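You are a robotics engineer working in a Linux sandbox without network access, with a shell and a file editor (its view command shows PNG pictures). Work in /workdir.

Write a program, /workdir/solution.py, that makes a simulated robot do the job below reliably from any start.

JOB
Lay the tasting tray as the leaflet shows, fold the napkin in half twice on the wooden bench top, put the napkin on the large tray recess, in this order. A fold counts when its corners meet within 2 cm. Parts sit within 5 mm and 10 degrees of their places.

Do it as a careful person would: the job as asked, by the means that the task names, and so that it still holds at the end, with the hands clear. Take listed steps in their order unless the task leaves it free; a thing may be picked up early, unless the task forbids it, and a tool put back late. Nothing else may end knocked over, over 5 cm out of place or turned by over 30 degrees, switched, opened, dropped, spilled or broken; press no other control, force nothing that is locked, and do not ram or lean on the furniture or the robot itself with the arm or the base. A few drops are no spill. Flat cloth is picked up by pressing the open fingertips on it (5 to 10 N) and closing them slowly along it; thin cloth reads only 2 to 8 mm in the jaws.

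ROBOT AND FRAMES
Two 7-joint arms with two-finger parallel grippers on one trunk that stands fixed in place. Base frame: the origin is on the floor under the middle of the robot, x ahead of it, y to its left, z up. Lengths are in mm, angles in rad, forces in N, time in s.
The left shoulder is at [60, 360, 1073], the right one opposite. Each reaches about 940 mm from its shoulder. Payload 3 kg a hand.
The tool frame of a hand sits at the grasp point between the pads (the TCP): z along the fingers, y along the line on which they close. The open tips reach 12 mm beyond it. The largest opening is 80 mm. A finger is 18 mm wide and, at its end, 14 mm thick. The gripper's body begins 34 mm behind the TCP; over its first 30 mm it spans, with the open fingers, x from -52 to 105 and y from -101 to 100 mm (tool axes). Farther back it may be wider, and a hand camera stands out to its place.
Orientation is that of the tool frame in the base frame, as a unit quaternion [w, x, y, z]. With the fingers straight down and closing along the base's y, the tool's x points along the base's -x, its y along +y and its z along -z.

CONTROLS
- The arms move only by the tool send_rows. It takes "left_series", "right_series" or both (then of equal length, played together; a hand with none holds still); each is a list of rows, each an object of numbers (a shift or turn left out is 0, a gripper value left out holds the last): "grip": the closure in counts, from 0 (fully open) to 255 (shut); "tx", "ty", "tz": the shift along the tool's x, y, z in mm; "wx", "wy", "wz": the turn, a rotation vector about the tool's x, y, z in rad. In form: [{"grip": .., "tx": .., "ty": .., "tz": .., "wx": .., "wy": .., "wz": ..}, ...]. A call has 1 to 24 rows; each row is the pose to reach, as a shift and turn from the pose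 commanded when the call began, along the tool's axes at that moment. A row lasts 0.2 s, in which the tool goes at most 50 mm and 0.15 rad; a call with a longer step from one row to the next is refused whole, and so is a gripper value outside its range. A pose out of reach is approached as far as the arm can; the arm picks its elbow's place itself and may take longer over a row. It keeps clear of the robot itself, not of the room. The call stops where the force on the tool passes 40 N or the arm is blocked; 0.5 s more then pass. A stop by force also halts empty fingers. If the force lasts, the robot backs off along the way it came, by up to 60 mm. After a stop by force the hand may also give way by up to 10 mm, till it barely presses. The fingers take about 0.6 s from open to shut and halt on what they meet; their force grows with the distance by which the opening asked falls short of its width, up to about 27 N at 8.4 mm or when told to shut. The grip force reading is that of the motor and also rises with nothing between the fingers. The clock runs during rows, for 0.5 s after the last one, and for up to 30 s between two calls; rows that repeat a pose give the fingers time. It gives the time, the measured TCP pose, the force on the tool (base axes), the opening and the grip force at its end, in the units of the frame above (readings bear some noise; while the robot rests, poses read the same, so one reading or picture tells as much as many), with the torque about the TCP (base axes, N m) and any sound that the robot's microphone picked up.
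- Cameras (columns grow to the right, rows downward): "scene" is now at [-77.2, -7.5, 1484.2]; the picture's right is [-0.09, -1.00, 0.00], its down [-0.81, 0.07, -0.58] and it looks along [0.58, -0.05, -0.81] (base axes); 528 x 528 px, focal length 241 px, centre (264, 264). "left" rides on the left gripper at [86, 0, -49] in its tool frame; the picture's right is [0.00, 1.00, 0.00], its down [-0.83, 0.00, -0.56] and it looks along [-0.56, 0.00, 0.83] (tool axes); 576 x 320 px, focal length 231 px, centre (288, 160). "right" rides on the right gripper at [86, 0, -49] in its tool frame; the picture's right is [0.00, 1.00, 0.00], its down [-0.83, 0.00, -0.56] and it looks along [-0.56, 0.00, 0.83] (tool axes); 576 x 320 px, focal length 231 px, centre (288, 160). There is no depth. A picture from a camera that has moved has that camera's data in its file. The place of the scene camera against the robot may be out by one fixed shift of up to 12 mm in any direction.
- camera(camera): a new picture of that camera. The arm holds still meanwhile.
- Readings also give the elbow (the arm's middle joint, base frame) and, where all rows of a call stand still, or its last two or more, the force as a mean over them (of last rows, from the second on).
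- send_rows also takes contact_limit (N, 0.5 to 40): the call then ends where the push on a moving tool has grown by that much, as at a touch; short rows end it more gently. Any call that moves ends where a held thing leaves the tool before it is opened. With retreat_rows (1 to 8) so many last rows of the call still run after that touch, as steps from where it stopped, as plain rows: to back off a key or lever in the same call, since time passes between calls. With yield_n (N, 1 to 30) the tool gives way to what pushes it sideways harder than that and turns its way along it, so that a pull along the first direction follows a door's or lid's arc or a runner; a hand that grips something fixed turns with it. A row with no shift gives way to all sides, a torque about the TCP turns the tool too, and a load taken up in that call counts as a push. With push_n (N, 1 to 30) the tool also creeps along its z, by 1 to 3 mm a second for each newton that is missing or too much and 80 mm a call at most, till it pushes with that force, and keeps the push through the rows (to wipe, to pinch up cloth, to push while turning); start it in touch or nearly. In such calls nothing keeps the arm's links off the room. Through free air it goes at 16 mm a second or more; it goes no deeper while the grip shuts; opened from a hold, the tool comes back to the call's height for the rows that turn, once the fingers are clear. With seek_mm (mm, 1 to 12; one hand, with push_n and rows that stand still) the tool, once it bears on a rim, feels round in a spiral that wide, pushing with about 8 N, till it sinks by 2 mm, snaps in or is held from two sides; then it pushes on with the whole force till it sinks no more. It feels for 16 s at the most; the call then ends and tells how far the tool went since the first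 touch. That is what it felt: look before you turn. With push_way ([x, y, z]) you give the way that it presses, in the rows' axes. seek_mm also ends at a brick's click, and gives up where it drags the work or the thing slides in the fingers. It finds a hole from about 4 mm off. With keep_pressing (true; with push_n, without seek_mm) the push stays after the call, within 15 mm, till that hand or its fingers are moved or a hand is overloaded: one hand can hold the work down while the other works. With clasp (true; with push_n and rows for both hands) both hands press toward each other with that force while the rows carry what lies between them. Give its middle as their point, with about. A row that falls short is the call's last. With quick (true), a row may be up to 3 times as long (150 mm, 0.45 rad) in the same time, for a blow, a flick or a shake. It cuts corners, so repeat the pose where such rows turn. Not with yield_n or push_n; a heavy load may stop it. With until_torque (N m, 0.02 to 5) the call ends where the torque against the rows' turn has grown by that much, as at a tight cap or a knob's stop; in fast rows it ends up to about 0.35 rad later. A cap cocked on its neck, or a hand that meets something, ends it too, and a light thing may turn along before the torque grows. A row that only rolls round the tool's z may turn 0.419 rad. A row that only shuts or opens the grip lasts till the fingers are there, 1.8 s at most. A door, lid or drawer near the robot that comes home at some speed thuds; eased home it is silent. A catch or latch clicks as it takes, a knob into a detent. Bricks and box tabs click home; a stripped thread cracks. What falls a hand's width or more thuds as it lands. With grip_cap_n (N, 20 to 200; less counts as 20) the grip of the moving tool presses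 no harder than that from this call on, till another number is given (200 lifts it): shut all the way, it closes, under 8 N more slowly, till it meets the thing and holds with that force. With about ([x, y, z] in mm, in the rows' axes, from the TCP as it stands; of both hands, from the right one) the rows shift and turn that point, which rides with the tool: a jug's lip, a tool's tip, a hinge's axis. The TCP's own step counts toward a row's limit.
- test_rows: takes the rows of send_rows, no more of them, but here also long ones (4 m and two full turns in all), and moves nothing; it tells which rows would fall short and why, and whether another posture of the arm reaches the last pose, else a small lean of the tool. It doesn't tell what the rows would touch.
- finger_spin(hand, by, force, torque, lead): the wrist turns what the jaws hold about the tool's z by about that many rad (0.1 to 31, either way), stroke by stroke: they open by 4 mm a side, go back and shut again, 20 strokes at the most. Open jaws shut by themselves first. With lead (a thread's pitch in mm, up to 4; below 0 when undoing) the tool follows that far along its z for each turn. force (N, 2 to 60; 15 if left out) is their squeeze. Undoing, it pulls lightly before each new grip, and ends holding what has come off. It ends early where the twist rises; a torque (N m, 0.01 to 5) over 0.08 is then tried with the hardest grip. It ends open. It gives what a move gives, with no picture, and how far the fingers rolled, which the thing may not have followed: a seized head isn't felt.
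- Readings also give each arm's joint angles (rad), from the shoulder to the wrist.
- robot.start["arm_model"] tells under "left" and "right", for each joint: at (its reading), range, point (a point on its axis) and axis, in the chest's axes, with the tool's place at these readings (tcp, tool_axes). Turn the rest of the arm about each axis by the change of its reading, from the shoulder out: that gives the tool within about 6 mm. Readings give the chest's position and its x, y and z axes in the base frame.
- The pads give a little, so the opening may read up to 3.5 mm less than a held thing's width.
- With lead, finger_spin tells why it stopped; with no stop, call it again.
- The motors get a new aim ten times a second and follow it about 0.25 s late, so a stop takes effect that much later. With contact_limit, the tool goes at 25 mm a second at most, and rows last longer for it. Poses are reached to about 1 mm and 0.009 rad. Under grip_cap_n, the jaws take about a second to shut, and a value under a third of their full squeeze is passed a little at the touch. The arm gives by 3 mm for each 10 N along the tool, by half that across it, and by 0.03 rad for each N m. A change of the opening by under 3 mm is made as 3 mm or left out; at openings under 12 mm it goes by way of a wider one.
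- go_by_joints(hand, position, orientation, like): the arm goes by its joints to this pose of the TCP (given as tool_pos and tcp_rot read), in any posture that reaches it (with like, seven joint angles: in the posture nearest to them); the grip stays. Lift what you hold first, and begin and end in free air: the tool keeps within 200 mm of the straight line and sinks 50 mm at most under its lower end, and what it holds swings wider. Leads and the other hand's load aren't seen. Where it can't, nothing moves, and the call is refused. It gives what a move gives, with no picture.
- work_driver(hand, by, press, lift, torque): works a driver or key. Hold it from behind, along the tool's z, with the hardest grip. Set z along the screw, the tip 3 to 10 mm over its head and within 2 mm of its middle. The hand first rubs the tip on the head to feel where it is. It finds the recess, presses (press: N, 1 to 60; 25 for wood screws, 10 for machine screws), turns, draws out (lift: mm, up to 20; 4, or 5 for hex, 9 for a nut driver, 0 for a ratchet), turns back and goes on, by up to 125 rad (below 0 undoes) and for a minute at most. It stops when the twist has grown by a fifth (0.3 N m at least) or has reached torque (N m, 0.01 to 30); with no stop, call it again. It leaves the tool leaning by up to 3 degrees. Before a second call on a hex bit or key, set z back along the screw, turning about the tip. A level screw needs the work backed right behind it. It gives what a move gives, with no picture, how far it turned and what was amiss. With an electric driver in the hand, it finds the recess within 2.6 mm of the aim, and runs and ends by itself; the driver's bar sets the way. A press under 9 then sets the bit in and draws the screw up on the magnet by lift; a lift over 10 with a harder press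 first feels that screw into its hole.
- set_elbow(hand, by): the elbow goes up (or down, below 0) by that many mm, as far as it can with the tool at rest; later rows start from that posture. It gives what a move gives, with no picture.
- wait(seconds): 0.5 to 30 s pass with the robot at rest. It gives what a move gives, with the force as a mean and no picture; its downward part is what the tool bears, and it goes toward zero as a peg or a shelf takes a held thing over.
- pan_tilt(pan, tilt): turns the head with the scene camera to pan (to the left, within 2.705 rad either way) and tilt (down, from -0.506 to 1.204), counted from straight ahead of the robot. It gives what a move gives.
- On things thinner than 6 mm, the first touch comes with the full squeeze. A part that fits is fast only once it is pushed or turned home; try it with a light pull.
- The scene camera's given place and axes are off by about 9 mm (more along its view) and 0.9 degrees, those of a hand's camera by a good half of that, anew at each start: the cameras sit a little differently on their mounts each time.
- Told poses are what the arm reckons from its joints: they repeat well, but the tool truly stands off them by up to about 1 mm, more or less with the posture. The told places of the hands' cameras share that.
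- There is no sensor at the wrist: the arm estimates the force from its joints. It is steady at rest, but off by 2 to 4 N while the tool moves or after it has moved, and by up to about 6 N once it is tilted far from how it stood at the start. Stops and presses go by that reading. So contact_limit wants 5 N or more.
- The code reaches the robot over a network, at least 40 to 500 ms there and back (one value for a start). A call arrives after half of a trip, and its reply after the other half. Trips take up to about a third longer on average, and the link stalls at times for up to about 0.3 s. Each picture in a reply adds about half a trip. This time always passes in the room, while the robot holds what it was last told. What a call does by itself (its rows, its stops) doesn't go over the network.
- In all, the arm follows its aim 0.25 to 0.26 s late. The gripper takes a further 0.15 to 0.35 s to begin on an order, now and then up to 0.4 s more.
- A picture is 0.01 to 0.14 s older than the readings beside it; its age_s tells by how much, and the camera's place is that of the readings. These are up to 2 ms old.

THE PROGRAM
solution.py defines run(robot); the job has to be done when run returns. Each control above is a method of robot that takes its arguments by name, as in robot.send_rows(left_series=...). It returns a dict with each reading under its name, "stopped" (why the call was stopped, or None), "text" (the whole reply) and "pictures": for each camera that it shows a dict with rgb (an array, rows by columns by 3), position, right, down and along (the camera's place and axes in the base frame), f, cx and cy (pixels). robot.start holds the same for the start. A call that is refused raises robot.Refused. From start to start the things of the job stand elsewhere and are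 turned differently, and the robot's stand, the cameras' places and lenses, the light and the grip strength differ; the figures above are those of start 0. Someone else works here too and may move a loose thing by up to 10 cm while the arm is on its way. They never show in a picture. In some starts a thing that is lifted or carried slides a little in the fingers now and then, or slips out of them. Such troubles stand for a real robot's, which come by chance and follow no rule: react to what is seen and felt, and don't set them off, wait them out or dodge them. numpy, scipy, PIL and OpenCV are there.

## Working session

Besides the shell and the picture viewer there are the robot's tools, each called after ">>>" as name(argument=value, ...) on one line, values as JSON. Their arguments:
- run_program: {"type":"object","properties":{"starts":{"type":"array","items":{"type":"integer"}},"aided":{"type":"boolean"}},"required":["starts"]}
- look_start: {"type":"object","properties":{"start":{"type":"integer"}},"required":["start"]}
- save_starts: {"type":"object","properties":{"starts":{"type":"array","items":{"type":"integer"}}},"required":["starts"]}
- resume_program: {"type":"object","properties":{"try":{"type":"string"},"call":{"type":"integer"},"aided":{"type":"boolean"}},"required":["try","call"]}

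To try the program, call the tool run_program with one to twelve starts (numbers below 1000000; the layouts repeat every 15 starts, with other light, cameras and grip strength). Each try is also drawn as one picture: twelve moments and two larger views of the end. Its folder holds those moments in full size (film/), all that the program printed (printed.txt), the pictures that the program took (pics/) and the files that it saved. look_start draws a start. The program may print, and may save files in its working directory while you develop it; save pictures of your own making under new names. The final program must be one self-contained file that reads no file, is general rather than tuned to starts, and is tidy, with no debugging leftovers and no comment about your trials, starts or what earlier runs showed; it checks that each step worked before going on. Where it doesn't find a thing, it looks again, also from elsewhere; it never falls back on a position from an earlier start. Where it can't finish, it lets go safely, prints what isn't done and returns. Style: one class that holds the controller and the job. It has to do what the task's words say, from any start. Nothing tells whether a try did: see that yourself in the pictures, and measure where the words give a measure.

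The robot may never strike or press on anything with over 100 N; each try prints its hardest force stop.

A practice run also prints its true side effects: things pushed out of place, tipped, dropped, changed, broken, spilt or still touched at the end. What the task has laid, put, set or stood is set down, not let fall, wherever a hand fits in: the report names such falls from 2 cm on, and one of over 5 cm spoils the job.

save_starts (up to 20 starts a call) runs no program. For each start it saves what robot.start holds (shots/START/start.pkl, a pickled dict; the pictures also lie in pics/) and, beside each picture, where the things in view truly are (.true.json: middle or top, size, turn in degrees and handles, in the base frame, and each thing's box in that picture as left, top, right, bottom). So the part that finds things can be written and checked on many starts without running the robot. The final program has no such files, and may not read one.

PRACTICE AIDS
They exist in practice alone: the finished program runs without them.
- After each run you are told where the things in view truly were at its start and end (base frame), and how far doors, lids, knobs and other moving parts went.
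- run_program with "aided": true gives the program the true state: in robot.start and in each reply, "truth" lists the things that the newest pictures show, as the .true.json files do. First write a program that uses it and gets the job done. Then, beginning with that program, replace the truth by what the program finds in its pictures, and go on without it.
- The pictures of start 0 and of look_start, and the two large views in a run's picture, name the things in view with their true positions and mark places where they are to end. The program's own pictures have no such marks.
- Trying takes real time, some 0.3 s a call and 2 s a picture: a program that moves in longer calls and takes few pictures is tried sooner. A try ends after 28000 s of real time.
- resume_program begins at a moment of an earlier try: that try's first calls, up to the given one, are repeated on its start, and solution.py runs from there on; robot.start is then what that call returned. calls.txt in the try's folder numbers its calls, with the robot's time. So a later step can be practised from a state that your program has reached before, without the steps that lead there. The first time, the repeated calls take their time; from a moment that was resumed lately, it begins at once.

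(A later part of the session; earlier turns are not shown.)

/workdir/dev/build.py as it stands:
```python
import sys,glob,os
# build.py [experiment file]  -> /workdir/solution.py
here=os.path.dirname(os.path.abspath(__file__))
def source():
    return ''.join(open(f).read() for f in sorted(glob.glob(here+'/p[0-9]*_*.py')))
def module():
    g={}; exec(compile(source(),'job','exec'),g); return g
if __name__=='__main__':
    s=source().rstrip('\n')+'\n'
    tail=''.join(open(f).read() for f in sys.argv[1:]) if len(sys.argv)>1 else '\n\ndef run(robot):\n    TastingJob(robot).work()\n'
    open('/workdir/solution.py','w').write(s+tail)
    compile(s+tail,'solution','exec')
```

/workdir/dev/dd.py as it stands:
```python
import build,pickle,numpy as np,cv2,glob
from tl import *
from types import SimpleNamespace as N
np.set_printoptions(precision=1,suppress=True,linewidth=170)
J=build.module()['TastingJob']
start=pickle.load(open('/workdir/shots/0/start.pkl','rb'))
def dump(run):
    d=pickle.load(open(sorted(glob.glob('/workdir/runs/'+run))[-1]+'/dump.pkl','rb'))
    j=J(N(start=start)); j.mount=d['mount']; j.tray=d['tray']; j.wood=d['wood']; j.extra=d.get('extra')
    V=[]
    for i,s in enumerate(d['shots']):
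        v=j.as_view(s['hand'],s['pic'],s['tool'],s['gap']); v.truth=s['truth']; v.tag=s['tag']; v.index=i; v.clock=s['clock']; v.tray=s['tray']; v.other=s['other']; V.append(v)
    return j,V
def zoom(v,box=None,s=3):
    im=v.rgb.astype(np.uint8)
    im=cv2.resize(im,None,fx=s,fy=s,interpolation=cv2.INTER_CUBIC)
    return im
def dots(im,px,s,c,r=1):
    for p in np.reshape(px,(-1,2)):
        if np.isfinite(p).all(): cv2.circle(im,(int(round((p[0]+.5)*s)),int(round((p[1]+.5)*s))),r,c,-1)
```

```bash
cd /workdir/dev; cat p0_head.py p1_motion.py; cat e_log.py e_cloth.py
```

```text
"""Lays the tasting tray, spreads and folds the napkin, and puts it in the large recess.

Lengths are in mm and angles in degrees, in the robot's base frame unless said otherwise.
"""
import itertools
from types import SimpleNamespace as Record

import cv2
import numpy as np
from scipy import ndimage
from scipy.optimize import least_squares
from scipy.spatial import cKDTree
from scipy.spatial.transform import Rotation


class TastingJob:
    """The controller of both arms, what the cameras find, and the steps of the job."""

    class Trouble(Exception):
        """A step did not go as planned."""

    HANDS = ("left", "right")
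    UP = np.array([0.0, 0.0, 1.0])
    CAMERA_IN_TOOL = np.array([86.0, 0.0, -49.0])
    TIP = 12.0
    WRIST_SENSE = {"left": 1, "right": -1}
    EASY_POSTURE = np.array([0.0, 0.2, 0.0, 1.9, 0.0, 1.1, 0.0])

    def __init__(self, robot):
        self.robot = robot
        self.state = robot.start
        self.model = robot.start["arm_model"]
        self.mount = {hand: np.zeros(6) for hand in self.HANDS}
        self.wood = {}
        self.tray = None
        self.loose = {}
        self.laid = {}
        self.lane = None
        self.brink = None

    # ------------------------------------------------------------------ geometry

    @staticmethod
    def turn(axis, degrees):
        """The rotation matrix about an axis, given as a letter or a vector."""
        axis = np.eye(3)["xyz".index(axis)] if isinstance(axis, str) else np.asarray(axis, float)
        return cv2.Rodrigues(axis / np.linalg.norm(axis) * np.radians(degrees))[0]

    @classmethod
    def facing(cls, yaw=0.0, pitch=0.0, roll=0.0):
        """A tool orientation. At zero the fingers point down and the camera is on the robot's side;
        pitch swings the fingers away from the camera, roll swings them along the closing line."""
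        return cls.turn("z", yaw) @ cls.turn("y", -pitch) @ cls.turn("x", roll) @ np.diag([-1.0, 1.0, -1.0])

    @staticmethod
    def unit(vector):
        vector = np.asarray(vector, float)
        return vector / np.maximum(np.linalg.norm(vector, axis=-1, keepdims=True), 1e-9)

    @staticmethod
    def wrap(degrees, period=360.0):
        return (degrees + period / 2) % period - period / 2

    @staticmethod
    def heading(vector):
        return float(np.degrees(np.arctan2(vector[1], vector[0])))

    # ------------------------------------------------------------------ kinematics

    def forward(self, hand, angles):
        """The tool's pose at these joint angles, and a point and the axis of each joint."""
        arm = self.model[hand]
        rot, shift = np.eye(3), np.array(self.state["chest position"], float)
        points, axes = np.zeros((7, 3)), np.zeros((7, 3))
        for i in range(7):
            point, axis = np.array(arm["point"][i]), np.array(arm["axis"][i])
            points[i], axes[i] = rot @ point + shift, rot @ axis
            rot = rot @ cv2.Rodrigues(axis * (angles[i] - arm["at"][i]))[0]
            shift = points[i] - rot @ point
        return rot @ np.array(arm["tcp"]) + shift, rot @ np.array(arm["tool_axes"]).T, points, axes

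    def posture(self, hand, place, rot, seed=None):
        """Joint angles with the elbow up that reach a pose well inside the limits, or None."""
        low, high = np.array(self.model[hand]["range"]).T + np.array([[0.1], [-0.1]])
        low[3] = 0.62
        if seed is None:
            starts = [np.r_[self.EASY_POSTURE[:6], wrist] for wrist in np.linspace(low[6], high[6], 7)[1::2]]
            starts.sort(key=lambda q: -np.trace(self.forward(hand, q)[1].T @ rot))
        else:
            starts = [np.array(seed, float)]
        pull = np.array([0.0, 0.0, 1.0, 0.0, 0.5, 0.0, 0.0])
        for angles in starts[:2]:
            for step in range(60):
                here, frame, points, axes = self.forward(hand, angles)
                error = np.r_[(place - here) / 300, cv2.Rodrigues(rot @ frame.T)[0].ravel()]
                if step > 12 and np.linalg.norm(error) < 0.002:
                    return angles
                jacobian = np.r_[np.cross(axes, here - points).T / 300, axes.T]
                stuck = ((angles <= low) | (angles >= high)) & ((jacobian.T @ error > 0) == (angles >= high))
                jacobian[:, stuck] = 0
                inverse = jacobian.T @ np.linalg.inv(jacobian @ jacobian.T + 0.002 * np.eye(6))
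                change = inverse @ error
                if step < 12:
                    change -= 0.3 * (np.eye(7) - inverse @ jacobian) @ (pull * angles)
                angles = np.clip(angles + change * min(1.0, 0.5 / (np.abs(change).max() + 1e-9)), low, high)
        return None

    # ------------------------------------------------------------------ moving

    def pose(self, hand):
        w, x, y, z = self.state[hand + "_tcp_rot"]
        return np.array(self.state[hand + "_tool_pos"], float), Rotation.from_quat([x, y, z, w]).as_matrix()

    def gap(self, hand):
        return float(self.state[hand + "_finger_gap"])

    def joints(self, hand):
        return np.array(self.state[hand + "_joint angles"], float)

    def call(self, control, **arguments):
        """Runs a control, keeps its readings and tells whether it ran to its end."""
        self.state = getattr(self.robot, control)(**arguments)
        return not self.state["stopped"]

    @staticmethod
    def counts(gap):
        return float(np.clip(255 * (1 - gap / 80), 0, 255))

    def elbow_drift(self, hand):
        """Along straight moves the elbow drifts to the side, where it may meet the trunk."""
        angles = self.joints(hand)
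        return abs(angles[2] * np.sin(angles[1]))

    def follow(self, paths, step=38.0, swing=0.12, **options):
        """Takes one or both hands through lists of poses, in step with each other, and tells whether they
        got to the end. A pose is (place, orientation) or (place, orientation, finger gap)."""
        trail = {hand: [] for hand in paths}
        last = {hand: self.pose(hand) for hand in paths}
        for poses in zip(*paths.values()):
            legs = {hand: (np.asarray(pose[0], float) - last[hand][0],
                           Rotation.from_matrix(last[hand][1].T @ pose[1]).as_rotvec())
                    for hand, pose in zip(paths, poses)}
            count = 1 + int(max(max(np.linalg.norm(d) / step, np.linalg.norm(w) / swing) for d, w in legs.values()))
            for hand, pose in zip(paths, poses):
                (place, rot), (shift, spin) = last[hand], legs[hand]
                trail[hand] += [(place + shift * t, rot @ cv2.Rodrigues(spin * t)[0], *pose[2:])
                                for t in np.arange(1, count + 1) / count]
                last[hand] = (np.asarray(pose[0], float), pose[1])
        total = len(next(iter(trail.values())))
        for batch in np.array_split(np.arange(total), -(-total // 22)):
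            series = {}
            for hand in paths:
                if not options and self.elbow_drift(hand) > 0.35:
                    self.call("set_elbow", hand=hand, by=150)
                place, rot = self.pose(hand)
                rows = []
                for index in batch:
                    there, frame, *gap = trail[hand][index]
                    values = np.r_[rot.T @ (there - place), Rotation.from_matrix(rot.T @ frame).as_rotvec()]
                    rows.append(dict(zip(("tx", "ty", "tz", "wx", "wy", "wz"), values.tolist())))
                    if gap:
                        rows[-1]["grip"] = self.counts(gap[0])
                series[hand + "_series"] = rows
            if not self.call("send_rows", **series, **options):
                return False
            for hand in paths:
                (place, rot), (there, frame, *_) = self.pose(hand), trail[hand][batch[-1]]
                if np.linalg.norm(there - place) > 10 or Rotation.from_matrix(rot.T @ frame).magnitude() > 0.1:
                    return False
        return True

    def line(self, hand, place, rot=None, **options):
        """A straight move; tells whether it ran to its end."""
        return self.follow({hand: [(place, self.pose(hand)[1] if rot is None else rot)]}, **options)

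    def settle(self, hand, place, rot, within=0.5):
        """Takes out what is left of the error after a move."""
        for _ in range(3):
            here, frame = self.pose(hand)
            if np.linalg.norm(place - here) < within and Rotation.from_matrix(frame.T @ rot).magnitude() < 0.007:
                return
            self.line(hand, place, rot, step=10)

    def set_gap(self, hand, gap, rows=1, **options):
        gaps = np.linspace(self.gap(hand), gap, rows + 1)[1:]
        return self.call("send_rows", **{hand + "_series": [{"grip": self.counts(g)} for g in gaps]}, **options)

    def jump(self, hand, place, rot, seed=None):
        """A move by the joints through free air, into the posture with the elbow up."""
        place = np.asarray(place, float)
        angles = self.posture(hand, place, rot, seed)
        if angles is None:
            return False
        x, y, z, w = Rotation.from_matrix(rot).as_quat().tolist()
        try:
            return self.call("go_by_joints", hand=hand, position=place.tolist(), orientation=[w, x, y, z],
                             like=angles.tolist())
        except self.robot.Refused:
            return False

    def hand_boxes(self, gap):
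        """The fingers, body and camera as boxes (low corner, high corner) in the tool's frame."""
        boxes = [((-52, -101, -140), (45, 101, -34)), ((0, -32, -140), (106, 32, -34))]
        for top, end, thick in ((-6, self.TIP, 14), (-12, -6, 18), (-18, -12, 22), (-34, -18, 30)):
            boxes += [((-10, gap / 2, top), (10, gap / 2 + thick, end)), ((-10, -gap / 2 - thick, top), (10, -gap / 2, end))]
        return np.array(boxes, float)

    def hand_depth(self, rot, gap=80.0, boxes=slice(None)):
        """How far the lowest point of the hand lies below the TCP."""
        low, high = np.moveaxis(self.hand_boxes(gap)[boxes], 1, 0)
        return float(np.maximum(-low * rot[2], -high * rot[2]).sum(1).max())

    def clearance(self, place, rot, gap, points):
        """The least distance from the hand to any of the points; below zero where one is inside it."""
        if len(points) == 0:
            return np.inf
        low, high = np.moveaxis(self.hand_boxes(gap), 1, 0)
        local = ((points - place) @ rot)[:, None]
        outside = np.maximum(low - local, local - high)
        return float((np.linalg.norm(np.maximum(outside, 0), axis=-1) + np.minimum(outside.max(-1), 0)).min())

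    def crowds(self, hand, place, rot):
        """Whether a hand at this pose would come too close to the other one."""
        there, frame = self.pose("right" if hand == "left" else "left")
        points = np.array([point for low, high in self.hand_boxes(80)[:3]
                           for point in itertools.product(*np.linspace(low, high, 5).T)])
        return self.clearance(place, rot, 80, there + points @ frame.T) < 15

    def travel(self, hand, place, rot):
        """Takes an empty hand to a pose, passing above all that stands on the bench."""
        place = np.asarray(place, float)
        if self.posture(hand, place, rot) is None or self.crowds(hand, place, rot):
            return False
        here, frame = self.pose(hand)
        ceiling = (self.bench if self.tray is not None else place[2] - 300) + 85
        floor = ceiling + max(self.hand_depth(rot), self.hand_depth(frame))
        spin = self.posture(hand, place, rot, self.joints(hand))
        near = (spin is not None and np.linalg.norm(place - here) < 250 and self.elbow_drift(hand) < 0.3
                and np.abs(spin - self.joints(hand)).max() < 1.2)
        floor += 0 if near else 35
        above = [np.r_[point[:2], max(point[2], floor)] for point in (here, place)]
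        if near:
            return self.follow({hand: [(above[0], frame), (above[1], rot), (place, rot)]})
        if here[2] < floor - 1:
            self.line(hand, above[0], frame)
        if not self.jump(hand, above[1], rot):
            return False
        return above[1][2] < place[2] + 1 or self.line(hand, place, rot)

    def park(self, hand):
        """Takes a hand out of the other one's way."""
        home = np.array([430.0, 450.0 if hand == "left" else -450.0, 1030.0])
        if np.linalg.norm(self.pose(hand)[0] - home) > 20 and not self.travel(hand, home, self.facing()):
            self.follow({hand: [(np.r_[self.pose(hand)[0][:2], home[2]], self.pose(hand)[1]), (home, self.facing())]})

    def take_turn(self, hand):
        self.park("right" if hand == "left" else "left")



import pickle, traceback, time, os
np.set_printoptions(precision=1, suppress=True, linewidth=170)
class Dev(TastingJob):
    out = None
    def log(self, *a):
        if Dev.out is None: Dev.out = open('log.txt', 'w')
        print('%.0f' % self.state['clock'], *a, file=Dev.out, flush=True)
    def shoot(self, hand):
        o = self.robot.camera(camera=hand)
        v = self.as_view(hand, o['pictures'][hand], self.pose(hand), self.gap(hand))
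        v.truth = o.get('truth', [])
        self.last_truth = v.truth
        self.shots = getattr(self, 'shots', [])
        import inspect
        tag = '/'.join(f.function for f in inspect.stack()[1:5] if f.function not in ('look_at', 'wrapped', 'run', '<listcomp>', '<module>', '_run_code', '_run_module_as_main'))
        v.index = len(self.shots)
        self.shots.append(dict(hand=hand, pic=o['pictures'][hand], tool=v.tool, gap=v.gap, truth=v.truth, tag=tag, clock=self.state['clock'],
                               tray=None if self.tray is None else self.tray.copy(), other=self.pose('left' if hand == 'right' else 'right')))
        nap = [t for t in v.truth if t['name'] == 'napkin']
        if nap and getattr(self, 'show_napkin', False): self.log('   shot', v.index, hand, tag, np.array(nap[0]['own_corners']).astype(int).tolist(), nap[0]['lies_open'])
        return v
    def call(self, control, **a):
        ok = super().call(control, **a)
        if not ok: self.log('  STOP', self.state['stopped'][:70].replace('the force on the tool','F').replace('stopped in ','').replace('changed by as much as','chg'), 'z', [(round(float(self.pose(h)[0][2]),1), self.state[h+'_force']) for h in self.HANDS if h+'_series' in a])
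        extra = [x for x in self.state['text'].split('\n') if not x.startswith(('left', 'right', 'chest', 'head', 'clock', 'stopped'))]
        extra = [x for x in extra if x.strip() and 'stops so far' not in x and 'picture' not in x]
        if extra: self.log('  TEXT', str(extra)[:160])
        return ok
    def truth_of(self, part):
        key = {'cake': 'petit', 'fork': 'fork', 'card': 'card'}[part.kind]
        c = part.place + (27 * part.rot[:, 0] if part.kind == 'fork' else -4.4 * part.rot[:, 2] if part.kind == 'card' else 0)
        T = [t for t in self.last_truth if key in t['name']]
        if not T: return ''
        t = min(T, key=lambda t: np.linalg.norm(t['centre'] - c))
        return 'err %s yaw %.0f tilt %s/%.0f' % (c - t['centre'], self.wrap(self.heading(part.rot[:, 0]) - t['yaw'] - 90, 90), t['tilt'], np.degrees(np.arccos(min(1, part.rot[2, 2]))))
    def inspect(self, slot):
        p = super().inspect(slot); self.log('inspect', slot, p.place, '%.2f' % p.support, self.truth_of(p)); return p
    def search_for(self, slot):
        self.log('search', slot); super().search_for(slot)
    def pick(self, slot, hand, plan):
        ok = super().pick(slot, hand, plan)
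        self.log('pick', slot, hand, ok, 'cost %.1f' % plan.cost, plan.hold[0], 'pitch %.0f' % np.degrees(np.arcsin(plan.hold[1][2, 0])), 'lean', plan.lean, 'gap', self.gap(hand), self.state[hand + '_grasp_force']); return ok
    def put_down(self, slot, hand, plan, relay):
        h = plan.hold[0].copy()
        try: r = super().put_down(slot, hand, plan, relay)
        except self.Trouble as e: self.log('TROUBLE', e); raise
        if np.abs(h - plan.hold[0]).max() > 1: self.log('  HOLD changed', slot, h, plan.hold[0])
        return r
    def route(self, slot, hand, hold, place, rot):
        t = time.process_time(); w = super().route(slot, hand, hold, place, rot)
        top = max(p[2] for p, _ in w) - self.bench - hold[0][2] - self.STANCE[self.loose[slot].kind]
        self.log('  route', slot, len(w), 'top %.0f' % top, 'HIGH' if top > 45 else '', 'cpu %.1f' % (time.process_time() - t)); return w
    def carry(self, slot, hand, hold, place, rot):
        try: super().carry(slot, hand, hold, place, rot)
        finally:
            if 'truth' in self.robot.start:
                self.shoot(hand); self.log('  carried', slot, self.gap(hand), self.truth_of(self.held_part(hand, self.loose[slot], hold)))
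    def set_gap(self, hand, gap, rows=1, **k):
        if gap == 14 and 'truth' in self.robot.start:
            self.shoot(hand); t=[t for t in self.last_truth if 'card' in t['name']]
            if t: self.log('  card before release', self.to_tray(t[0]['centre']), t[0]['tilt'], self.to_tray(self.pose(hand)[0]))
        return super().set_gap(hand, gap, rows, **k)
    def follow(self, paths, **k):
        ok = super().follow(paths, **k)
        if not ok and not self.state['stopped']: self.log('  SHORT', {h: (self.pose(h)[0], p[-1][0], self.joints(h)) for h, p in paths.items()})
        return ok
    def measure_seated(self, slot, views):
        part, ok = super().measure_seated(slot, views)
        self.log('seated', slot, ok, part.place - self.seat(slot).place, '%.2f' % part.support, self.truth_of(part)); return part, ok
    def dump(self):
        pickle.dump(dict(shots=getattr(self, 'shots', []), mount=self.mount, tray=self.tray, wood=self.wood, laid=self.laid, extra=getattr(self, 'extra', None), model=self.model, more=getattr(self, 'more', {})), open('dump.pkl', 'wb'))


class Cl(Dev):
    show_napkin = False
    def note(self, t): self.log('NOTE', t)
    def own(self):
        nap = [t for t in getattr(self, 'last_truth', []) if t['name'] == 'napkin']
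        return np.array(nap[0]['own_corners'], float) if nap else None
    def held_corner(self, hand):
        C = self.own()
        if C is None: return ''
        d = np.linalg.norm(C - self.pose(hand)[0], axis=1); k = np.argsort(d)
        return 'c%d@%.0f' % (k[0], d[k[0]]) + (' c%d@%.0f' % (k[1], d[k[1]]) if d[k[1]] < 70 else '')
    def snap(self, tag):
        if 'truth' not in self.robot.start and not getattr(self, 'aided', False): return
        o = self.robot.camera(camera='scene')
        self.more = getattr(self, 'more', {}); self.scenes = getattr(self, 'scenes', [])
        self.scenes.append((tag, self.state['clock'], o['pictures']['scene'], o.get('truth', [])))
        if any(t['name'] == 'napkin' for t in o.get('truth', [])): self.last_truth = o['truth']
        self.extra = self.scenes
    def pinch(self, *a, **aims):
        ok = super().pinch(*a, **aims)
        for hand in aims:
            self.shoot(hand)
        self.log('pinch', *['%s y%.0f p%.0f gap %.1f %s;' % (h[0], self.yaw_of(h), np.degrees(np.arcsin(-self.pose(h)[1][2, 0])), self.gap(h), self.held_corner(h)) for h in aims])
        return ok
    def touch_down(self, poses):
        super().touch_down(poses)
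        self.log('touch', [(round(self.pose(h)[0][2] - p[2], 1), self.state[h + '_force'][2]) for h, (p, R) in poses.items()])
    def farthest_corner(self, o, way):
        c = super().farthest_corner(o, way); C = self.own()
        t = '' if C is None else 'c%d@%.0f' % (np.argmin(np.linalg.norm(C[:, :2] - c.tip, axis=1)), np.linalg.norm(C[:, :2] - c.tip, axis=1).min())
        self.log('corner', c.tip.round(), '%.0f open %.0f blunt %.0f' % (self.heading(c.inward), c.opening, c.blunt), c.sure, c.clean, t); return c
    def hanging_shape(self):
        S = super().hanging_shape(); C = self.own(); p = S[S[:, 2] < S[:, 2].min() + 4].mean(0); top = self.pose('left')[0]
        self.log('hangs', (p - top).round(), '' if C is None else (C[np.argsort(C[:, 2])[:2]] - p).round().tolist()); return S
    def catch_tip(self):
        super().catch_tip(); self.shoot('right')
        self.log('caught', self.gap('right'), 'y%.0f' % self.yaw_of('right'), self.held_corner('right'))
    def stretch(self, most):
        a = self.span(); s = super().stretch(most); self.log('stretch %.0f -> %.0f of %.0f' % (a, s, most), np.array(self.state['left_force'][:2])); return s
    def find_lane(self, view):
        super().find_lane(view); self.log('lane', self.lane.origin, self.brink.origin, '%.1f' % self.brink.yaw); self.more = dict(getattr(self, 'more', {}), lane=self.lane.origin, brink=self.brink.origin)
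    def call(self, control, **a):
        if 'contact_limit' in a and self.lane is not None:
            return TastingJob.call(self, control, **a)
        q = self.joints(a['hand']) if control == 'set_elbow' else None
        ok = super().call(control, **a)
        if q is not None: self.log('elbow', a['hand'][0], q[:3], self.joints(a['hand'])[:3])
        if control == 'wait' and self.lane is not None:
            self.snap('hang'); self.log('hung', *[(h[0], self.gap(h), self.held_corner(h)) for h in self.HANDS if self.has_cloth(h)])
        return ok
    def lane_xy(self, d): return (np.asarray(d)[..., :2] @ self.turn('z', self.LANE_YAW)[:2, :2]).round()
    def corner_list(self, lane=None):
        C = self.own(); lane = lane or self.lane
        if C is None: return ''
        L = np.c_[(C[:, :2] - lane.origin) @ self.turn('z', lane.yaw)[:2, :2], C[:, 2] - 740].round().astype(int)
        return ' '.join('%d,%d,%d' % tuple(c) for c in L)
    def pairs(self, n):
        C = self.own()
        return '' if C is None else np.sort(np.linalg.norm(C[:, None] - C, axis=-1)[np.triu_indices(4, 1)])[:n].round().astype(int)
    def is_folded(self, o, long):
        r = self.rectangle(o); ok = super().is_folded(o, long)
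        self.log('MARK folded', int(long), ok, '%.0fx%.0f fill %.2f' % (r.long, r.short, r.fill), self.pairs(2 if long > 200 else 6)); return ok
    def final(self):
        self.take_turn('left'); self.set_gap('left', 80)
        v = self.look_at('left', self.from_tray((0, 102, 0)), 330, 0, 0, (0, 10, 20, 30))
        t = [t for t in v.truth if t['name'] == 'napkin']
        if t: self.log('MARK final', (self.to_tray(t[0]['centre']) - [0, 102.3, 0]).round(), self.pairs(6))
    def take_two_corners(self, *a):
        self.log('STEP take_two_corners'); return super().take_two_corners(*a)
    def second_fold(self, *a):
        self.log('STEP second_fold'); super().second_fold(*a); self.snap('f2'); self.log('MARK f2 done', self.corner_list(self.strip))
    def strip_at_brink(self):
        s, n = super().strip_at_brink(); self.strip = s; self.log('MARK strip', s.origin, '%.1f len %.0f' % (s.yaw, n), self.corner_list(s)); return s, n
    def far_end(self, o, s):
        n = super().far_end(o, s)
        if self.has_cloth('left'): self.log('MARK far %.0f' % n, 'gap', self.gap('left'), self.corner_list(s))
        return n
    def carry_napkin(self, *a):
        self.log('STEP carry_napkin'); return super().carry_napkin(*a)
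    def square_at(self, *a):
        o = super().square_at(*a); r = self.rectangle(o)
        self.log('MARK square', (self.to_tray(np.r_[r.middle, 0])[:2] - [0, 102.3]).round(), '%.0f %.0fx%.0f' % (self.wrap(r.yaw - self.tray[3], 90), r.long, r.short), self.pairs(6), 'tray', self.tray[[0, 1, 3]]); return o
    def lay_corners(self, tips, span):
        super().lay_corners(tips, span); self.snap('released')
        self.log('MARK laid', self.lane_xy(np.array(tips) - self.lane.origin).astype(int).tolist(), 'span %.0f' % span, self.corner_list())
    def trailing_corners(self, span):
        c = super().trailing_corners(span); self.log('MARK trailing', self.lane_xy(np.array([k.tip for k in c]) - self.lane.origin).astype(int).tolist(), ''.join('FT'[bool(k.clean)] for k in c), self.corner_list()); return c
```

```bash
cd /workdir/dev; cat e_v.py; cat nl.sh; cat pv.py; cat sv.py; cat rs.py
```

```text
class Var(Cl):
    KINDS = 'ABCDEF'
    SWEEPS = (((0, 28, 55), (26, 55, 30), (70, 73, 0), (167, 58, -15), (215, 40, -10)),
              ((0, 18, 50), (18, 28, 15), (45, 32, -20), (90, 38, -35), (170, 48, -25), (215, 40, -10)),
              ((0, 25, 50), (22, 50, 10), (60, 70, -40), (120, 80, -45), (185, 60, -25), (215, 40, -10)))
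    n = 0; m = 0
    def report(self, tag, ids, before):
        self.snap('released'); self.shoot('left'); self.shoot('right'); C = self.own(); out = []
        for s, (t, b) in zip((1, -1), ids):
            d = self.lane_xy(C[t] - C[b]) * [1, s]; mv = self.lane_xy(C[b] - before[b]) * [1, s]
            out.append('%d %d z %d %d mv %d %d' % (*d, C[t][2] - 740, C[b][2] - 740, *mv))
        self.log('LAY', tag, ' | '.join(out))
    def lay_corners(self, tips, span, tag='first'):
        k = self.KINDS[self.n % len(self.KINDS)]; self.n += 1
        C = self.own().copy()
        tops = [int(np.argmin(np.linalg.norm(C - self.pose(h)[0], axis=1))) for h in self.HANDS]
        lows = [min((i for i in range(4) if i not in tops), key=lambda i: np.linalg.norm(C[i, :2] - t)) for t in tips]
        ids = self.ids = list(zip(tops, lows))
        yaws = self.heading(tips[0] - tips[1]) - 90 + np.array([-45, 45])
        ends = [tip + self.PINCH_DEPTH * self.level(yaw) for tip, yaw in zip(tips, yaws)]
        spread = self.unit(ends[0] - ends[1]) * max(np.linalg.norm(ends[0] - ends[1]) - span - 8 * (k == 'B'), 0) / 2
        back = 18 * self.level(yaws.mean())
        starts = (ends[0] - spread, ends[1] + spread)
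        self.lead(8, **{hand: [(start + back, 62, yaw), (start, 32, yaw)] for hand, start, yaw in zip(self.HANDS, starts, yaws)})
        tag = '%s %s s%.0f sp%.0f' % (k, tag, span, np.linalg.norm(spread))
        S = dict(left=spread, right=-spread)
        if k == 'A': self.unpinch(**S)
        if k == 'D': self.unpinch(26, **S)
        if k == 'F': self.unpinch(**{h: 0 * s for h, s in S.items()})
        if k in 'BC':
            P = {h: self.pose(h) for h in self.HANDS}
            P = {h: (self.over_bench(p, 4 + self.hand_depth(R, 2.0, slice(2, None))), R) for h, (p, R) in P.items()}
            self.follow({h: [P[h]] for h in P}, step=4)
            self.follow({h: [(P[h][0] + np.r_[S[h], 0] * t * (k == 'C'), P[h][1], 8 + t * 32) for t in np.minimum(np.arange(10) / 7, 1)] for h in P})
            self.rise(*self.HANDS)
            self.report(tag, ids, C); tag = k.lower() + tag[1:]
            self.call('send_rows', **{h + '_series': [{'grip': self.counts(14)}] for h in P})
            self.touch_down({h: (p + np.r_[S[h] * 0.5 * (k == 'C'), -4], R) for h, (p, R) in P.items()})
            self.rise(*self.HANDS)
        if k == 'E':
            poses = {hand: self.pose(hand) for hand in S}
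            self.touch_down({hand: (self.over_bench(place, self.hand_depth(rot, 2.0, slice(2, None))), rot) for hand, (place, rot) in poses.items()})
            for hand, other in (self.HANDS, self.HANDS[::-1]):
                local = self.pose(hand)[1].T @ np.r_[S[hand], 0]
                rows = [{}] * 2 + [dict(zip(("tx", "ty", "tz"), (local * share).tolist()), grip=self.counts(8 + share * 36)) for share in np.minimum(np.arange(10) / 7, 1)]
                self.call('send_rows', **{hand + '_series': rows, other + '_series': [{}] * len(rows)}, push_n=6)
            self.rise(*self.HANDS)
        self.report(tag, ids, C)
    def touch_down(self, poses): TastingJob.touch_down(self, poses)
    def first_fold(self, outline):
        super().first_fold(outline)
        for rep in range(4):
            C = self.own(); depth = (18, 12)[(self.n // 6 + rep) % 2]
            yaw0 = self.heading(C[self.ids[0][1]] - C[self.ids[1][1]]) - 90
            aims = {h: (C[t, :2] + depth * self.level(yaw0 - 45 * s), (yaw0 - 45 * s,)) for h, s, (t, b) in zip(self.HANDS, (1, -1), self.ids)}
            if not self.pinch(**aims) or max(self.gap(h) for h in self.HANDS) > 2.7:
                self.log('REPINCH bad', depth)
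                hs = [h for h in self.HANDS if self.has_cloth(h)]
                if hs: self.unpinch(**{h: np.zeros(2) for h in hs})
                self.snap('x'); continue
            self.lift_clear(*self.HANDS)
            self.along(self.lane, [(60, 90), (145, 135)], 235)
            span = self.stretch(self.SIDE)
            corners = self.trailing_corners(span); C = self.own()
            self.PINCH_DEPTH = depth
            self.lay_corners([C[b, :2] for t, b in self.ids], span, 'd%d' % depth)
            self.PINCH_DEPTH = 18.0
    def is_folded(self, o, long):
        ok = super().is_folded(o, long); r = self.rectangle(o)
        return ok or (long > 200 and r.long < 345 and r.short < 190 and r.fill > 0.8)
    def second_fold(self, outline):
        v = self.m % 3; self.m += 1; self.SWEEP = self.SWEEPS[v]; self.log('SWEEP', v)
        super().second_fold(outline)

def run(robot):
    j = Var(robot)
    try:
        for view in j.calibrate():
            j.note_parts(view)
        for slot in j.CAKES + ("card",):
            if slot not in j.loose: j.search_for(slot)
        for slot in j.CAKES + ("card",):
            if j.to_tray(j.loose[slot].place)[1] > 225: j.lay(slot)
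        j.log('LAID'); j.n = int(j.state['clock']); j.m = int(j.state['clock'] * 7)
        folds = 0
        while j.state['clock'] < 1150 or folds == 1:
            try:
                outline = j.survey_napkin()
                if folds == 2: j.is_folded(outline, 152); j.square_at(outline.points.mean(0), 'left', 0, 4); outline = j.survey_napkin()
                if folds == 1 and j.is_folded(outline, j.SIDE):
                    folds = 0; j.second_fold(outline); folds = 2
                else:
                    folds = 0; j.first_fold(outline); folds = 1
            except j.Trouble as trouble:
                j.note(trouble); j.put_napkin_down()
        if folds == 2: outline = j.survey_napkin(); j.is_folded(outline, 152); j.square_at(outline.points.mean(0), 'left', 0, 4)
    except Exception:
        j.log(traceback.format_exc())
    j.dump()
# nl.sh RUNPREFIX [regex]: the napkin part of the logs, short
for d in $(ls -d /workdir/runs/$1* | sort -V); do echo "== $(basename $d)"; if grep -q LAID $d/log.txt; then sed -n '/LAID/,$p' $d/log.txt; else grep -q inspect $d/log.txt && tail -2 $d/log.txt || cat $d/log.txt; fi | grep -E "${2:-pinch |hangs|NOTE|MARK|Trouble|Error|SHORT|STOP}" | grep -v "shot.*pinch" | grep -v "^  *raise" | sed 's/, /,/g; s/  */ /g; s/\[ /[/g; s/array//g' | cut -c1-${3:-120}; done
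import sys
from dd import *
# pv.py cols scale RUN:time:hand ... : the picture nearest to a time (hand l, r, or s for the scene crop)
import hs
ims=[];lab=[];C={}; s=float(sys.argv[2])
for a in sys.argv[3:]:
    run,t,h=a.split(':'); run=run if 'start' in run else run.replace('_','_start')
    if run not in C: C[run]=dump(run)
    j,V=C[run]
    if h=='s':
        e=min(j.extra,key=lambda e:abs(e[1]-float(t))); ims.append(hs.crop(e[2],e[3],int(320*s))); lab.append(a); continue
    v=min((v for v in V if v.hand[0]==h),key=lambda v:abs(v.clock-float(t)))
    im=np.clip(zoom(v,s=s)*(200/np.percentile(v.rgb[...,0],85)),0,255).astype(np.uint8)
    for tt in v.truth:
        if tt['name']=='napkin':
            for k,p in enumerate(j.project(v,np.array(tt['own_corners'],float))):
                q=tuple(int(x) for x in np.clip((p+.5)*s,-999,9999)); cv2.circle(im,q,3,(255,0,0),1); cv2.putText(im,str(k),(q[0]+3,q[1]-3),0,0.5,(255,255,0))
    ims.append(im); lab.append('%s t%.0f %s'%(run[4:],v.clock,v.tag[:14]))
sheet(ims,int(sys.argv[1]),'/tmp/a.png',lab,1)
import sys,glob
from dd import *
# sv.py RUNPREFIX cols scale tag... : top views (ortho) with true corners, of the pictures whose tag holds one of the words
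def top(j,v,s=1.0,box=None):
    x0,x1,y0,y1=box or (530,950,j.tray[1]+170,j.tray[1]+650)
    xs=x1-(np.arange(int((x1-x0)*s))+.5)/s; ys=y1-(np.arange(int((y1-y0)*s))+.5)/s
    X=np.stack(np.broadcast_arrays(xs[:,None],ys[None,:],j.bench+2),-1)
    im=j.sample(v.rgb,j.project(v,X)); im=np.clip(im*(200/np.percentile(v.rgb[...,0],85)),0,255).astype(np.uint8)
    P=lambda p:(int((y1-p[1])*s),int((x1-p[0])*s))
    for t in v.truth:
        if t['name']=='napkin':
            for k,c in enumerate(t['own_corners']):
                col=(255,0,0) if c[2]<760 else (255,255,0)
                cv2.circle(im,P(c),3,col,1); cv2.putText(im,'%d'%k,P(np.array(c)+[3,-3,0]),0,0.45,col)
    return im
if __name__=='__main__':
    ims=[];lab=[]
    for d in sorted(glob.glob('/workdir/runs/'+sys.argv[1]+'*'),key=lambda s:int(s.split('start')[-1].split('_')[0])):
        name=d.split('/')[-1]; j,V=dump(name)
        for v in V:
            if any(k in v.tag or k==str(v.index) for k in sys.argv[4:]):
                ims.append(top(j,v,float(sys.argv[3]))); lab.append('%s %d t%.0f %s %s'%(name[9:],v.index,v.clock,v.hand[0],v.tag[:18]))
    sheet(ims,int(sys.argv[2]),'/tmp/a.png',lab,1); print(len(ims))
import sys,glob,re
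# rs.py RUNPREFIX: one line for each attempt to take two corners
for d in sorted(glob.glob('/workdir/runs/'+sys.argv[1]+'*'),key=lambda s:int(s.split('start')[-1].split('_')[0])):
    print('==',d.split('/')[-1]); line=None
    for l in open(d+'/log.txt'):
        w=l.split()
        if 'STEP take_two' in l: line=[w[0]]; continue
        if line is None or len(w)<2: continue
        if w[1]=='pinch': line.append('P('+' '.join(x for x in w[5:] if x!='gap').rstrip(';')+')')
        elif w[1]=='hangs': line.append('H'+re.findall(r'-?\d+',l.split('hangs')[1])[2])
        elif w[1]=='caught': line.append('C('+' '.join(w[4:])+')')
        elif w[1]=='stretch': line.append('S'+w[4])
        elif w[1]=='corner' and len([x for x in line if x[0]=='K'])<1: line.append('K(%s %s %s)'%(re.search(r'open (\d+)',l).group(1),w[-2][0],w[-1]))
        elif 'trailing' in l: print(' '.join(line),l.split()[-5]); line=None
        elif 'NOTE' in l: print(' '.join(line),'!'+' '.join(w[2:7])); line=None
```

```bash
cd /workdir/dev; bash nl.sh 042 "SWEEP|MARK (strip|far|f2|folded|square)|NOTE" 130 | grep -v "not held by\|hanging tip\|caught nothing\|more than one"
```

```text
== 042_start0
== 042_start1
458 MARK folded 304 True 318x156 fill 0.91 [22 39]
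458 SWEEP 1
478 MARK strip [549.8 227. ] 1.0 len 277 13,76,26 -19,72,-18 278,74,3 280,76,14
501 MARK far 277 gap 2.4 231,73,3 186,54,45 277,73,3 278,74,16
508 MARK f2 done 244,73,2 265,67,35 283,71,2 286,74,12
514 MARK folded 152 True 171x159 fill 0.90 [11 31 37 39 40 43]
517 MARK square [-88. 293.] 4 171x165 [11 31 37 39 40 43] tray [840.9 -161. -1.2]
1145 MARK folded 304 True 317x153 fill 0.87 [9 37]
1145 SWEEP 2
1168 MARK strip [549.8 222.7] 3.4 len 276 -12,67,15 257,58,22 283,77,9 -13,74,5
1190 MARK far 277 gap 2.2 211,92,16 256,58,22 282,76,8 232,81,20
1198 MARK f2 done 212,92,20 266,63,20 284,76,8 255,91,5
1204 MARK folded 152 False 181x154 fill 0.86 [25 33 34 46 62 75]
1206 MARK square [-95. 305.] 7 182x158 [25 33 34 46 62 75] tray [840.9 -161. -1.2]
== 042_start2
404 NOTE the napkin does not lie flat on the bench
631 NOTE the napkin does not lie flat on the bench
870 NOTE the napkin does not lie flat on the bench
1112 NOTE the napkin does not lie flat on the bench
== 042_start3
440 NOTE the napkin is out of reach
812 NOTE a hand that held the napkin was stopped
1185 NOTE the napkin does not lie flat on the bench
== 042_start4
482 NOTE the napkin is out of reach
627 NOTE the napkin does not lie flat on the bench
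844 NOTE the napkin does not lie flat on the bench
1062 NOTE the napkin does not lie flat on the bench
1289 NOTE the napkin does not lie flat on the bench
== 042_start5
345 NOTE a hand that held the napkin was stopped
519 NOTE the napkin does not lie flat on the bench
929 MARK folded 304 False 310x128 fill 0.84 [18 30]
929 SWEEP 0
946 MARK strip [551.5 88. ] 8.5 len 271 276,65,2 254,74,11 -7,76,-2 -2,35,-7
962 MARK strip [551.5 96.3] 5.8 len 269 273,67,1 254,75,11 1,76,2 -1,40,0
978 MARK strip [551.5 96.9] 4.5 len 271 274,68,1 257,74,11 11,76,4 5,46,1
997 MARK far 277 gap 2.0 278,67,1 266,73,11 200,102,10 201,51,38
1003 MARK f2 done 292,64,1 286,73,4 217,107,7 230,59,23
1008 MARK folded 152 False 181x177 fill 0.79 [11 52 61 67 78 87]
1011 MARK square [-32. 315.] 1 181x179 [11 52 61 67 78 87] tray [815.8 -287.7 2.6]
== 042_start6
703 NOTE the napkin is out of reach
1304 NOTE the napkin is not in sight
== 042_start7
497 NOTE a hand was stopped on its way to the napkin
611 NOTE a hand was stopped on its way to the napkin
1205 NOTE the napkin is out of reach
== 042_start8
663 NOTE the napkin is out of reach
971 NOTE a hand was stopped on its way to the napkin
== 042_start11
383 NOTE a hand was stopped on its way to the napkin
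635 NOTE the napkin does not lie flat on the bench
869 NOTE a hand was stopped on its way to the napkin
969 NOTE the napkin's corner is not where it was laid
== 042_start12
375 NOTE a hand was stopped on its way to the napkin
898 MARK folded 304 False 307x149 fill 0.78 [10 17]
== 042_start13
370 NOTE a hand was stopped on its way to the napkin
606 NOTE the napkin is out of reach
933 NOTE the napkin does not lie flat on the bench
1361 MARK folded 304 False 290x149 fill 0.77 [12 30]
```

```bash
cd /workdir/dev; bash nl.sh 042 "MARK trailing|stretch|not lie flat|LAY . first" 130 | awk '/stretch/{s=$3" "$5; next} /trailing/{print $1, "S:"s, $4,$5,$6,$7,$8,$9; next} {print}' | cut -c1-130 | head -120
```

```text
== 042_start0
== 042_start1
266 S:222 253 [[30,203],[-4,-100]] TT 48,-133,77 -7,-99,3 31,203,4 54,139,95
278 LAY B first s253 sp9 -1 -9 z 10 5 mv -3 3 | 2 -5 z 2 1 mv 7 10
289 LAY b first s253 sp9 0 -6 z 5 5 mv -3 3 | 1 -6 z 2 1 mv 8 9
326 S:236 270 [[51,75],[49,-57]] FF 38,-131,80 24,-146,67 25,144,70 28,141,69
965 S:221 241 [[-25,132],[19,-155]] TT 62,-142,109 64,122,96 -27,140,10 21,-159,1
988 S:222 247 [[-30,130],[20,-157]] TT 62,-146,110 64,125,96 -30,137,11 24,-164,1
1008 LAY D first s247 sp10 23 -18 z 21 10 mv -5 0 | 11 1 z 10 1 mv -5 -3
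== 042_start2
355 S:221 245 [[-1,108],[93,-109]] TT 54,-135,98 82,-83,6 0,110,10 57,131,102
379 S:221 242 [[1,124],[69,-142]] TT 53,-131,97 68,-141,1 0,127,10 57,129,102
404 S:222 247 [[1,98],[40,-54]] TT 54,-135,96 106,-66,3 0,100,10 57,133,103
404 NOTE the napkin does not lie flat on the bench
581 S:222 255 [[-2,135],[53,-113]] TF 48,-146,108 60,134,100 -3,136,1 100,-94,7
606 S:222 258 [[-12,118],[71,-134]] TF 53,-149,104 60,135,100 -14,119,1 107,-135,2
631 S:224 259 [[-12,115],[71,-138]] TF 54,-150,104 59,135,100 -13,116,1 107,-140,2
631 NOTE the napkin does not lie flat on the bench
820 S:224 254 [[-7,131],[56,-132]] TF 50,-141,108 56,136,99 -8,133,1 87,-143,1
845 S:224 256 [[-10,123],[89,-170]] TF 50,-142,107 56,139,100 -11,125,1 89,-146,3
870 S:222 253 [[-12,123],[89,-171]] TF 50,-140,107 56,136,100 -13,124,1 89,-146,3
870 NOTE the napkin does not lie flat on the bench
1059 S:222 268 [[59,101],[99,-207]] FT 48,150,93 67,-130,105 101,-203,3 62,68,16
1086 S:224 269 [[59,96],[105,-206]] FF 48,150,92 68,-131,105 99,-206,11 64,62,7
1112 S:222 269 [[58,96],[104,-208]] FF 48,150,91 69,-130,107 97,-209,7 63,64,12
1112 NOTE the napkin does not lie flat on the bench
== 042_start3
355 S:222 251 [[33,128],[64,-167]] TT 51,139,98 37,-137,104 64,-170,1 41,130,13
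371 LAY B first s251 sp6 -10 -2 z 11 13 mv 1 1 | -9 10 z 7 1 mv -7 -6
379 LAY b first s251 sp6 -12 -5 z 11 12 mv 0 1 | -6 9 z 12 1 mv -8 -6
412 S:236 275 [[119,94],[74,-142]] FT 56,147,94 59,-144,104 65,-139,86 65,152,79
685 S:221 275 [[30,173],[40,-132]] TT 39,-138,2 30,173,1 49,155,89 56,-149,85
698 LAY D first s275 sp3 -3 0 z 6 1 mv -10 -5 | -12 -19 z 6 1 mv 8 11
730 S:235 275 [[67,20],[72,-29]] FF 23,-151,62 29,143,63 29,143,74 31,-143,81
806 S:235 274 [[120,91],[66,-59]] TF 22,-13,1 79,122,98 59,142,102 57,-146,81
1142 S:222 251 [[33,162],[102,-95]] TF 52,140,90 40,158,10 92,-109,11 56,-135,105
1164 S:222 257 [[35,158],[104,-107]] TT 51,143,92 44,155,11 95,-120,12 57,-138,106
1185 S:221 257 [[39,158],[54,-80]] TF 52,143,92 46,155,11 97,-118,10 56,-138,106
1185 NOTE the napkin does not lie flat on the bench
== 042_start4
333 S:222 268 [[24,176],[22,-133]] TT 62,-149,86 22,-134,1 25,178,1 58,141,104
350 LAY E first s268 sp8 1 -1 z 2 1 mv -5 -2 | 19 -4 z 2 1 mv -15 -8
452 S:234 263 [[82,61],[102,-135]] FT 59,-140,86 1,-19,1 51,145,97 63,134,103
627 S:222 238 [[7,114],[50,9]] TT 11,112,6 173,-99,3 52,-133,85 53,142,100
627 NOTE the napkin does not lie flat on the bench
800 S:223 234 [[-7,122],[40,-119]] TF 52,-123,127 88,-124,1 -9,127,10 61,109,64
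822 S:223 234 [[-6,113],[44,-141]] TF 51,-123,128 82,-137,1 -10,119,10 60,107,64
844 S:221 234 [[-7,109],[42,-148]] TF 53,-123,127 79,-142,1 -9,115,10 57,107,64
844 NOTE the napkin does not lie flat on the bench
1016 S:223 254 [[-8,116],[51,-76]] TF 39,-135,104 87,-40,9 -10,119,7 55,137,101
1039 S:225 254 [[-7,121],[50,-80]] TF 40,-136,104 81,-46,11 -7,123,7 55,137,100
1062 S:222 254 [[-7,118],[43,-83]] TF 40,-137,103 80,-48,10 -8,121,7 56,138,100
1062 NOTE the napkin does not lie flat on the bench
1242 S:222 260 [[28,140],[94,-123]] FT 25,143,13 95,-117,10 46,-149,87 53,142,102
1265 S:223 260 [[26,135],[114,-131]] FF 22,136,12 97,-127,10 47,-150,86 55,141,103
1289 S:222 260 [[28,134],[112,-133]] FF 23,135,12 97,-130,10 46,-149,87 54,141,102
1289 NOTE the napkin does not lie flat on the bench
== 042_start5
306 S:222 269 [[5,155],[30,-151]] TT 60,-141,83 29,-151,1 4,155,6 56,144,105
320 LAY D first s269 sp6 -11 -8 z 4 1 mv 2 3 | 23 -7 z 5 1 mv -9 -4
512 S:221 268 [[84,191],[-30,239]] FF 34,-148,95 193,69,4 139,185,13 90,20,4
519 S:221 268 [[80,190],[-24,245]] TT 35,-148,96 185,76,17 144,182,12 103,12,1
519 NOTE the napkin does not lie flat on the bench
777 S:222 266 [[33,184],[26,-117]] TT 31,180,17 48,139,99 52,-146,101 24,-124,4
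802 LAY E first s266 sp5 1 -4 z 21 4 mv -6 5 | 17 -13 z 58 5 mv -17 -12
906 S:236 263 [[65,25],[70,4]] FF 24,142,71 26,141,85 27,-140,77 40,-126,63
== 042_start6
626 S:222 260 [[-17,152],[22,-154]] TT 50,-145,82 22,-153,1 -15,152,5 59,137,101
638 LAY C first s260 sp11 7 0 z 3 2 mv -9 0 | -4 -6 z 4 2 mv 0 4
650 LAY c first s260 sp11 5 -2 z 2 2 mv -9 0 | -3 -4 z 3 2 mv 1 4
685 S:238 269 [[117,148],[6,-59]] FT 53,-147,91 9,-57,1 51,149,86 56,144,98
== 042_start7
1088 S:223 256 [[46,116],[95,-176]] TT 98,-182,2 47,120,12 54,139,104 46,-132,88
1115 LAY A first s256 sp7 2 -7 z 4 6 mv -2 1 | -13 -19 z 26 3 mv 8 1
1141 S:236 276 [[80,91],[4,-75]] FT 2,-74,3 66,140,108 62,141,107 60,-142,107
1188 S:235 277 [[85,37],[30,-25]] FT 24,-29,4 57,160,99 50,151,99 61,-141,98
== 042_start8
592 S:223 242 [[22,164],[33,-142]] TT 62,-137,110 57,128,89 22,164,1 34,-140,1
610 LAY A first s242 sp19 16 -4 z 2 1 mv -11 -7 | -12 -14 z 11 1 mv 6 14
639 S:239 255 [[93,143],[30,-42]] FT 51,-142,97 57,149,94 39,146,71 27,-41,1
814 S:223 247 [[-1,146],[53,-144]] TT -4,145,8 64,125,100 54,-133,97 51,-145,1
824 LAY C first s247 sp11 21 -7 z 16 7 mv -16 0 | -4 -12 z 10 1 mv 1 3
836 LAY c first s247 sp11 21 -6 z 15 6 mv -17 -1 | -6 -25 z 7 1 mv 0 2
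900 S:235 251 [[54,53],[90,-147]] FF 10,136,71 41,120,80 30,-130,82 18,-140,67
945 S:235 256 [[103,160],[83,-9]] TF 99,65,1 59,133,103 55,-137,89 46,-151,96
== 042_start11
314 S:222 244 [[31,143],[50,-165]] TT 53,134,102 59,-140,117 47,-168,2 28,144,2
332 LAY E first s244 sp19 10 -5 z 6 2 mv -8 2 | 11 2 z 3 1 mv -6 0
361 S:237 276 [[19,67],[97,-149]] TF 56,147,103 56,-147,96 59,-153,66 21,64,3
635 S:222 242 [[17,116],[50,-56]] TF 51,137,85 18,116,4 128,-74,1 39,-131,107
635 NOTE the napkin does not lie flat on the bench
797 S:222 255 [[21,167],[-9,-129]] TT 44,144,85 25,166,13 -10,-132,1 50,-147,96
810 LAY A first s255 sp9 -11 -3 z 1 9 mv -3 2 | -7 -3 z 14 1 mv -1 9
840 S:234 275 [[9,61],[101,-96]] TF 59,145,86 7,58,8 55,-135,78 61,-141,108
== 042_start12
277 S:222 256 [[34,156],[44,-157]] TT 54,140,102 51,-138,100 43,-159,1 35,154,2
289 LAY F first s256 sp16 5 -6 z 7 2 mv -4 -4 | 13 3 z 8 1 mv 1 -2
316 S:236 246 [[26,154],[39,-149]] TT 54,135,104 54,-134,95 36,-149,1 28,152,2
356 S:234 244 [[20,89],[62,-37]] TF 27,131,79 29,-128,81 23,-135,69 19,87,2
722 S:223 263 [[13,131],[58,-172]] TT 52,146,90 13,131,8 56,-174,1 49,-146,90
731 LAY C first s263 sp9 -7 -10 z 5 8 mv 1 2 | 5 -2 z 5 1 mv -12 1
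739 LAY c first s263 sp9 -5 -6 z 2 7 mv 2 3 | -4 -6 z 5 1 mv -12 1
791 S:235 246 [[39,-4],[39,-50]] FF 26,132,70 27,132,71 24,-132,70 27,-132,69
872 S:234 247 [[59,-39],[81,-32]] FF 58,132,94 59,130,89 55,-133,84 61,-127,98
== 042_start13
299 S:222 256 [[25,175],[0,-126]] TT 52,141,99 52,-142,82 1,-127,5 29,174,1
319 LAY F first s256 sp11 1 -2 z 4 1 mv -7 -7 | -7 -8 z 6 1 mv 11 16
355 S:236 268 [[-2,85],[69,-102]] TF 52,148,101 61,-140,107 54,-147,92 -1,83,1
530 S:222 242 [[-7,148],[18,-153]] TT -6,148,3 58,128,100 70,-119,119 19,-154,1
545 LAY B first s242 sp13 11 -12 z 13 5 mv -7 0 | -5 1 z 2 1 mv -5 -7
553 LAY b first s242 sp13 7 -11 z 5 4 mv -6 0 | -5 6 z 1 1 mv -3 -5
581 S:235 263 [[114,149],[13,-24]] FT 42,147,94 58,138,101 60,-137,110 7,-21,1
926 S:221 238 [[91,83],[-14,230]] TF 54,-132,107 80,132,69 96,8,1 55,136,94
933 S:221 238 [[152,140],[-14,227]] TF 55,-132,107 81,131,67 133,-3,1 55,136,93
933 NOTE the napkin does not lie flat on the bench
1224 S:222 240 [[40,131],[131,-134]] TT 51,135,103 42,-132,107 130,-139,1 34,131,6
1244 S:221 243 [[31,128],[120,-151]] TT 52,135,102 42,-133,106 119,-155,1 27,127,8
1258 LAY D first s243 sp12 2 -3 z 11 5 mv -4 4 | -22 -32 z 33 1 mv 3 8
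```

```bash
cd /workdir/dev; cat dd.py | head -40; cat hs.py | head -30; python3 pv.py 3 0.9 042_2:355:r 042_2:379:r 042_2:379:l 042_2:845:r 042_4:822:r 042_4:1039:r 042_3:1164:r 042_11:635:r 042_13:1244:r
```

```text
import build,pickle,numpy as np,cv2,glob
from tl import *
from types import SimpleNamespace as N
np.set_printoptions(precision=1,suppress=True,linewidth=170)
J=build.module()['TastingJob']
start=pickle.load(open('/workdir/shots/0/start.pkl','rb'))
def dump(run):
    d=pickle.load(open(sorted(glob.glob('/workdir/runs/'+run))[-1]+'/dump.pkl','rb'))
    j=J(N(start=start)); j.mount=d['mount']; j.tray=d['tray']; j.wood=d['wood']; j.extra=d.get('extra')
    V=[]
    for i,s in enumerate(d['shots']):
        v=j.as_view(s['hand'],s['pic'],s['tool'],s['gap']); v.truth=s['truth']; v.tag=s['tag']; v.index=i; v.clock=s['clock']; v.tray=s['tray']; v.other=s['other']; V.append(v)
    return j,V
def zoom(v,box=None,s=3):
    im=v.rgb.astype(np.uint8)
    im=cv2.resize(im,None,fx=s,fy=s,interpolation=cv2.INTER_CUBIC)
    return im
def dots(im,px,s,c,r=1):
    for p in np.reshape(px,(-1,2)):
        if np.isfinite(p).all(): cv2.circle(im,(int(round((p[0]+.5)*s)),int(round((p[1]+.5)*s))),r,c,-1)
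import sys,glob,pickle
from dd import *
# hs.py RUN cols size [i j ...]: crops of the scene pictures taken while the napkin hangs
def crop(pic,truth,size):
    pos=np.array(pic['position']); A=np.array([pic[k] for k in('right','down','along')])
    pr=lambda p:(lambda l:np.array([pic['cx'],pic['cy']])+pic['f']*l[...,:2]/l[...,2:])((np.array(p,float)-pos)@A.T)
    t=[t for t in truth if t['name']=='napkin']
    if not t: return np.zeros((size,size,3),np.uint8)
    C=pr(t[0]['own_corners']); c=(C.max(0)+C.min(0))/2; h=70; s=size/(2*h)
    M=np.array([[s,0,size/2-s*c[0]],[0,s,size/2-s*c[1]]])
    im=cv2.warpAffine(np.asarray(pic['rgb'])[...,:3].astype(np.uint8),M,(size,size),flags=cv2.INTER_CUBIC)
    for k,p in enumerate(C): 
        q=tuple(int(v) for v in (p-c)*s+size/2); cv2.circle(im,q,2,(255,0,0),-1); cv2.putText(im,str(k),(q[0]+3,q[1]-3),0,0.45,(255,255,0))
    return im
if __name__=='__main__':
    ims=[];lab=[]
    for name in sys.argv[1].split(','):
        D=pickle.load(open('/workdir/runs/%s/dump.pkl'%name,'rb'))
        for i,(tag,clock,pic,truth) in enumerate(D['extra']):
            if len(sys.argv)<=4 or str(i) in sys.argv[4:]: ims.append(crop(pic,truth,int(sys.argv[3]))); lab.append('%s %d t%.0f'%(name[9:],i,clock))
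    sheet(ims,int(sys.argv[2]),'/tmp/a.png',lab,1); print(len(ims))
```

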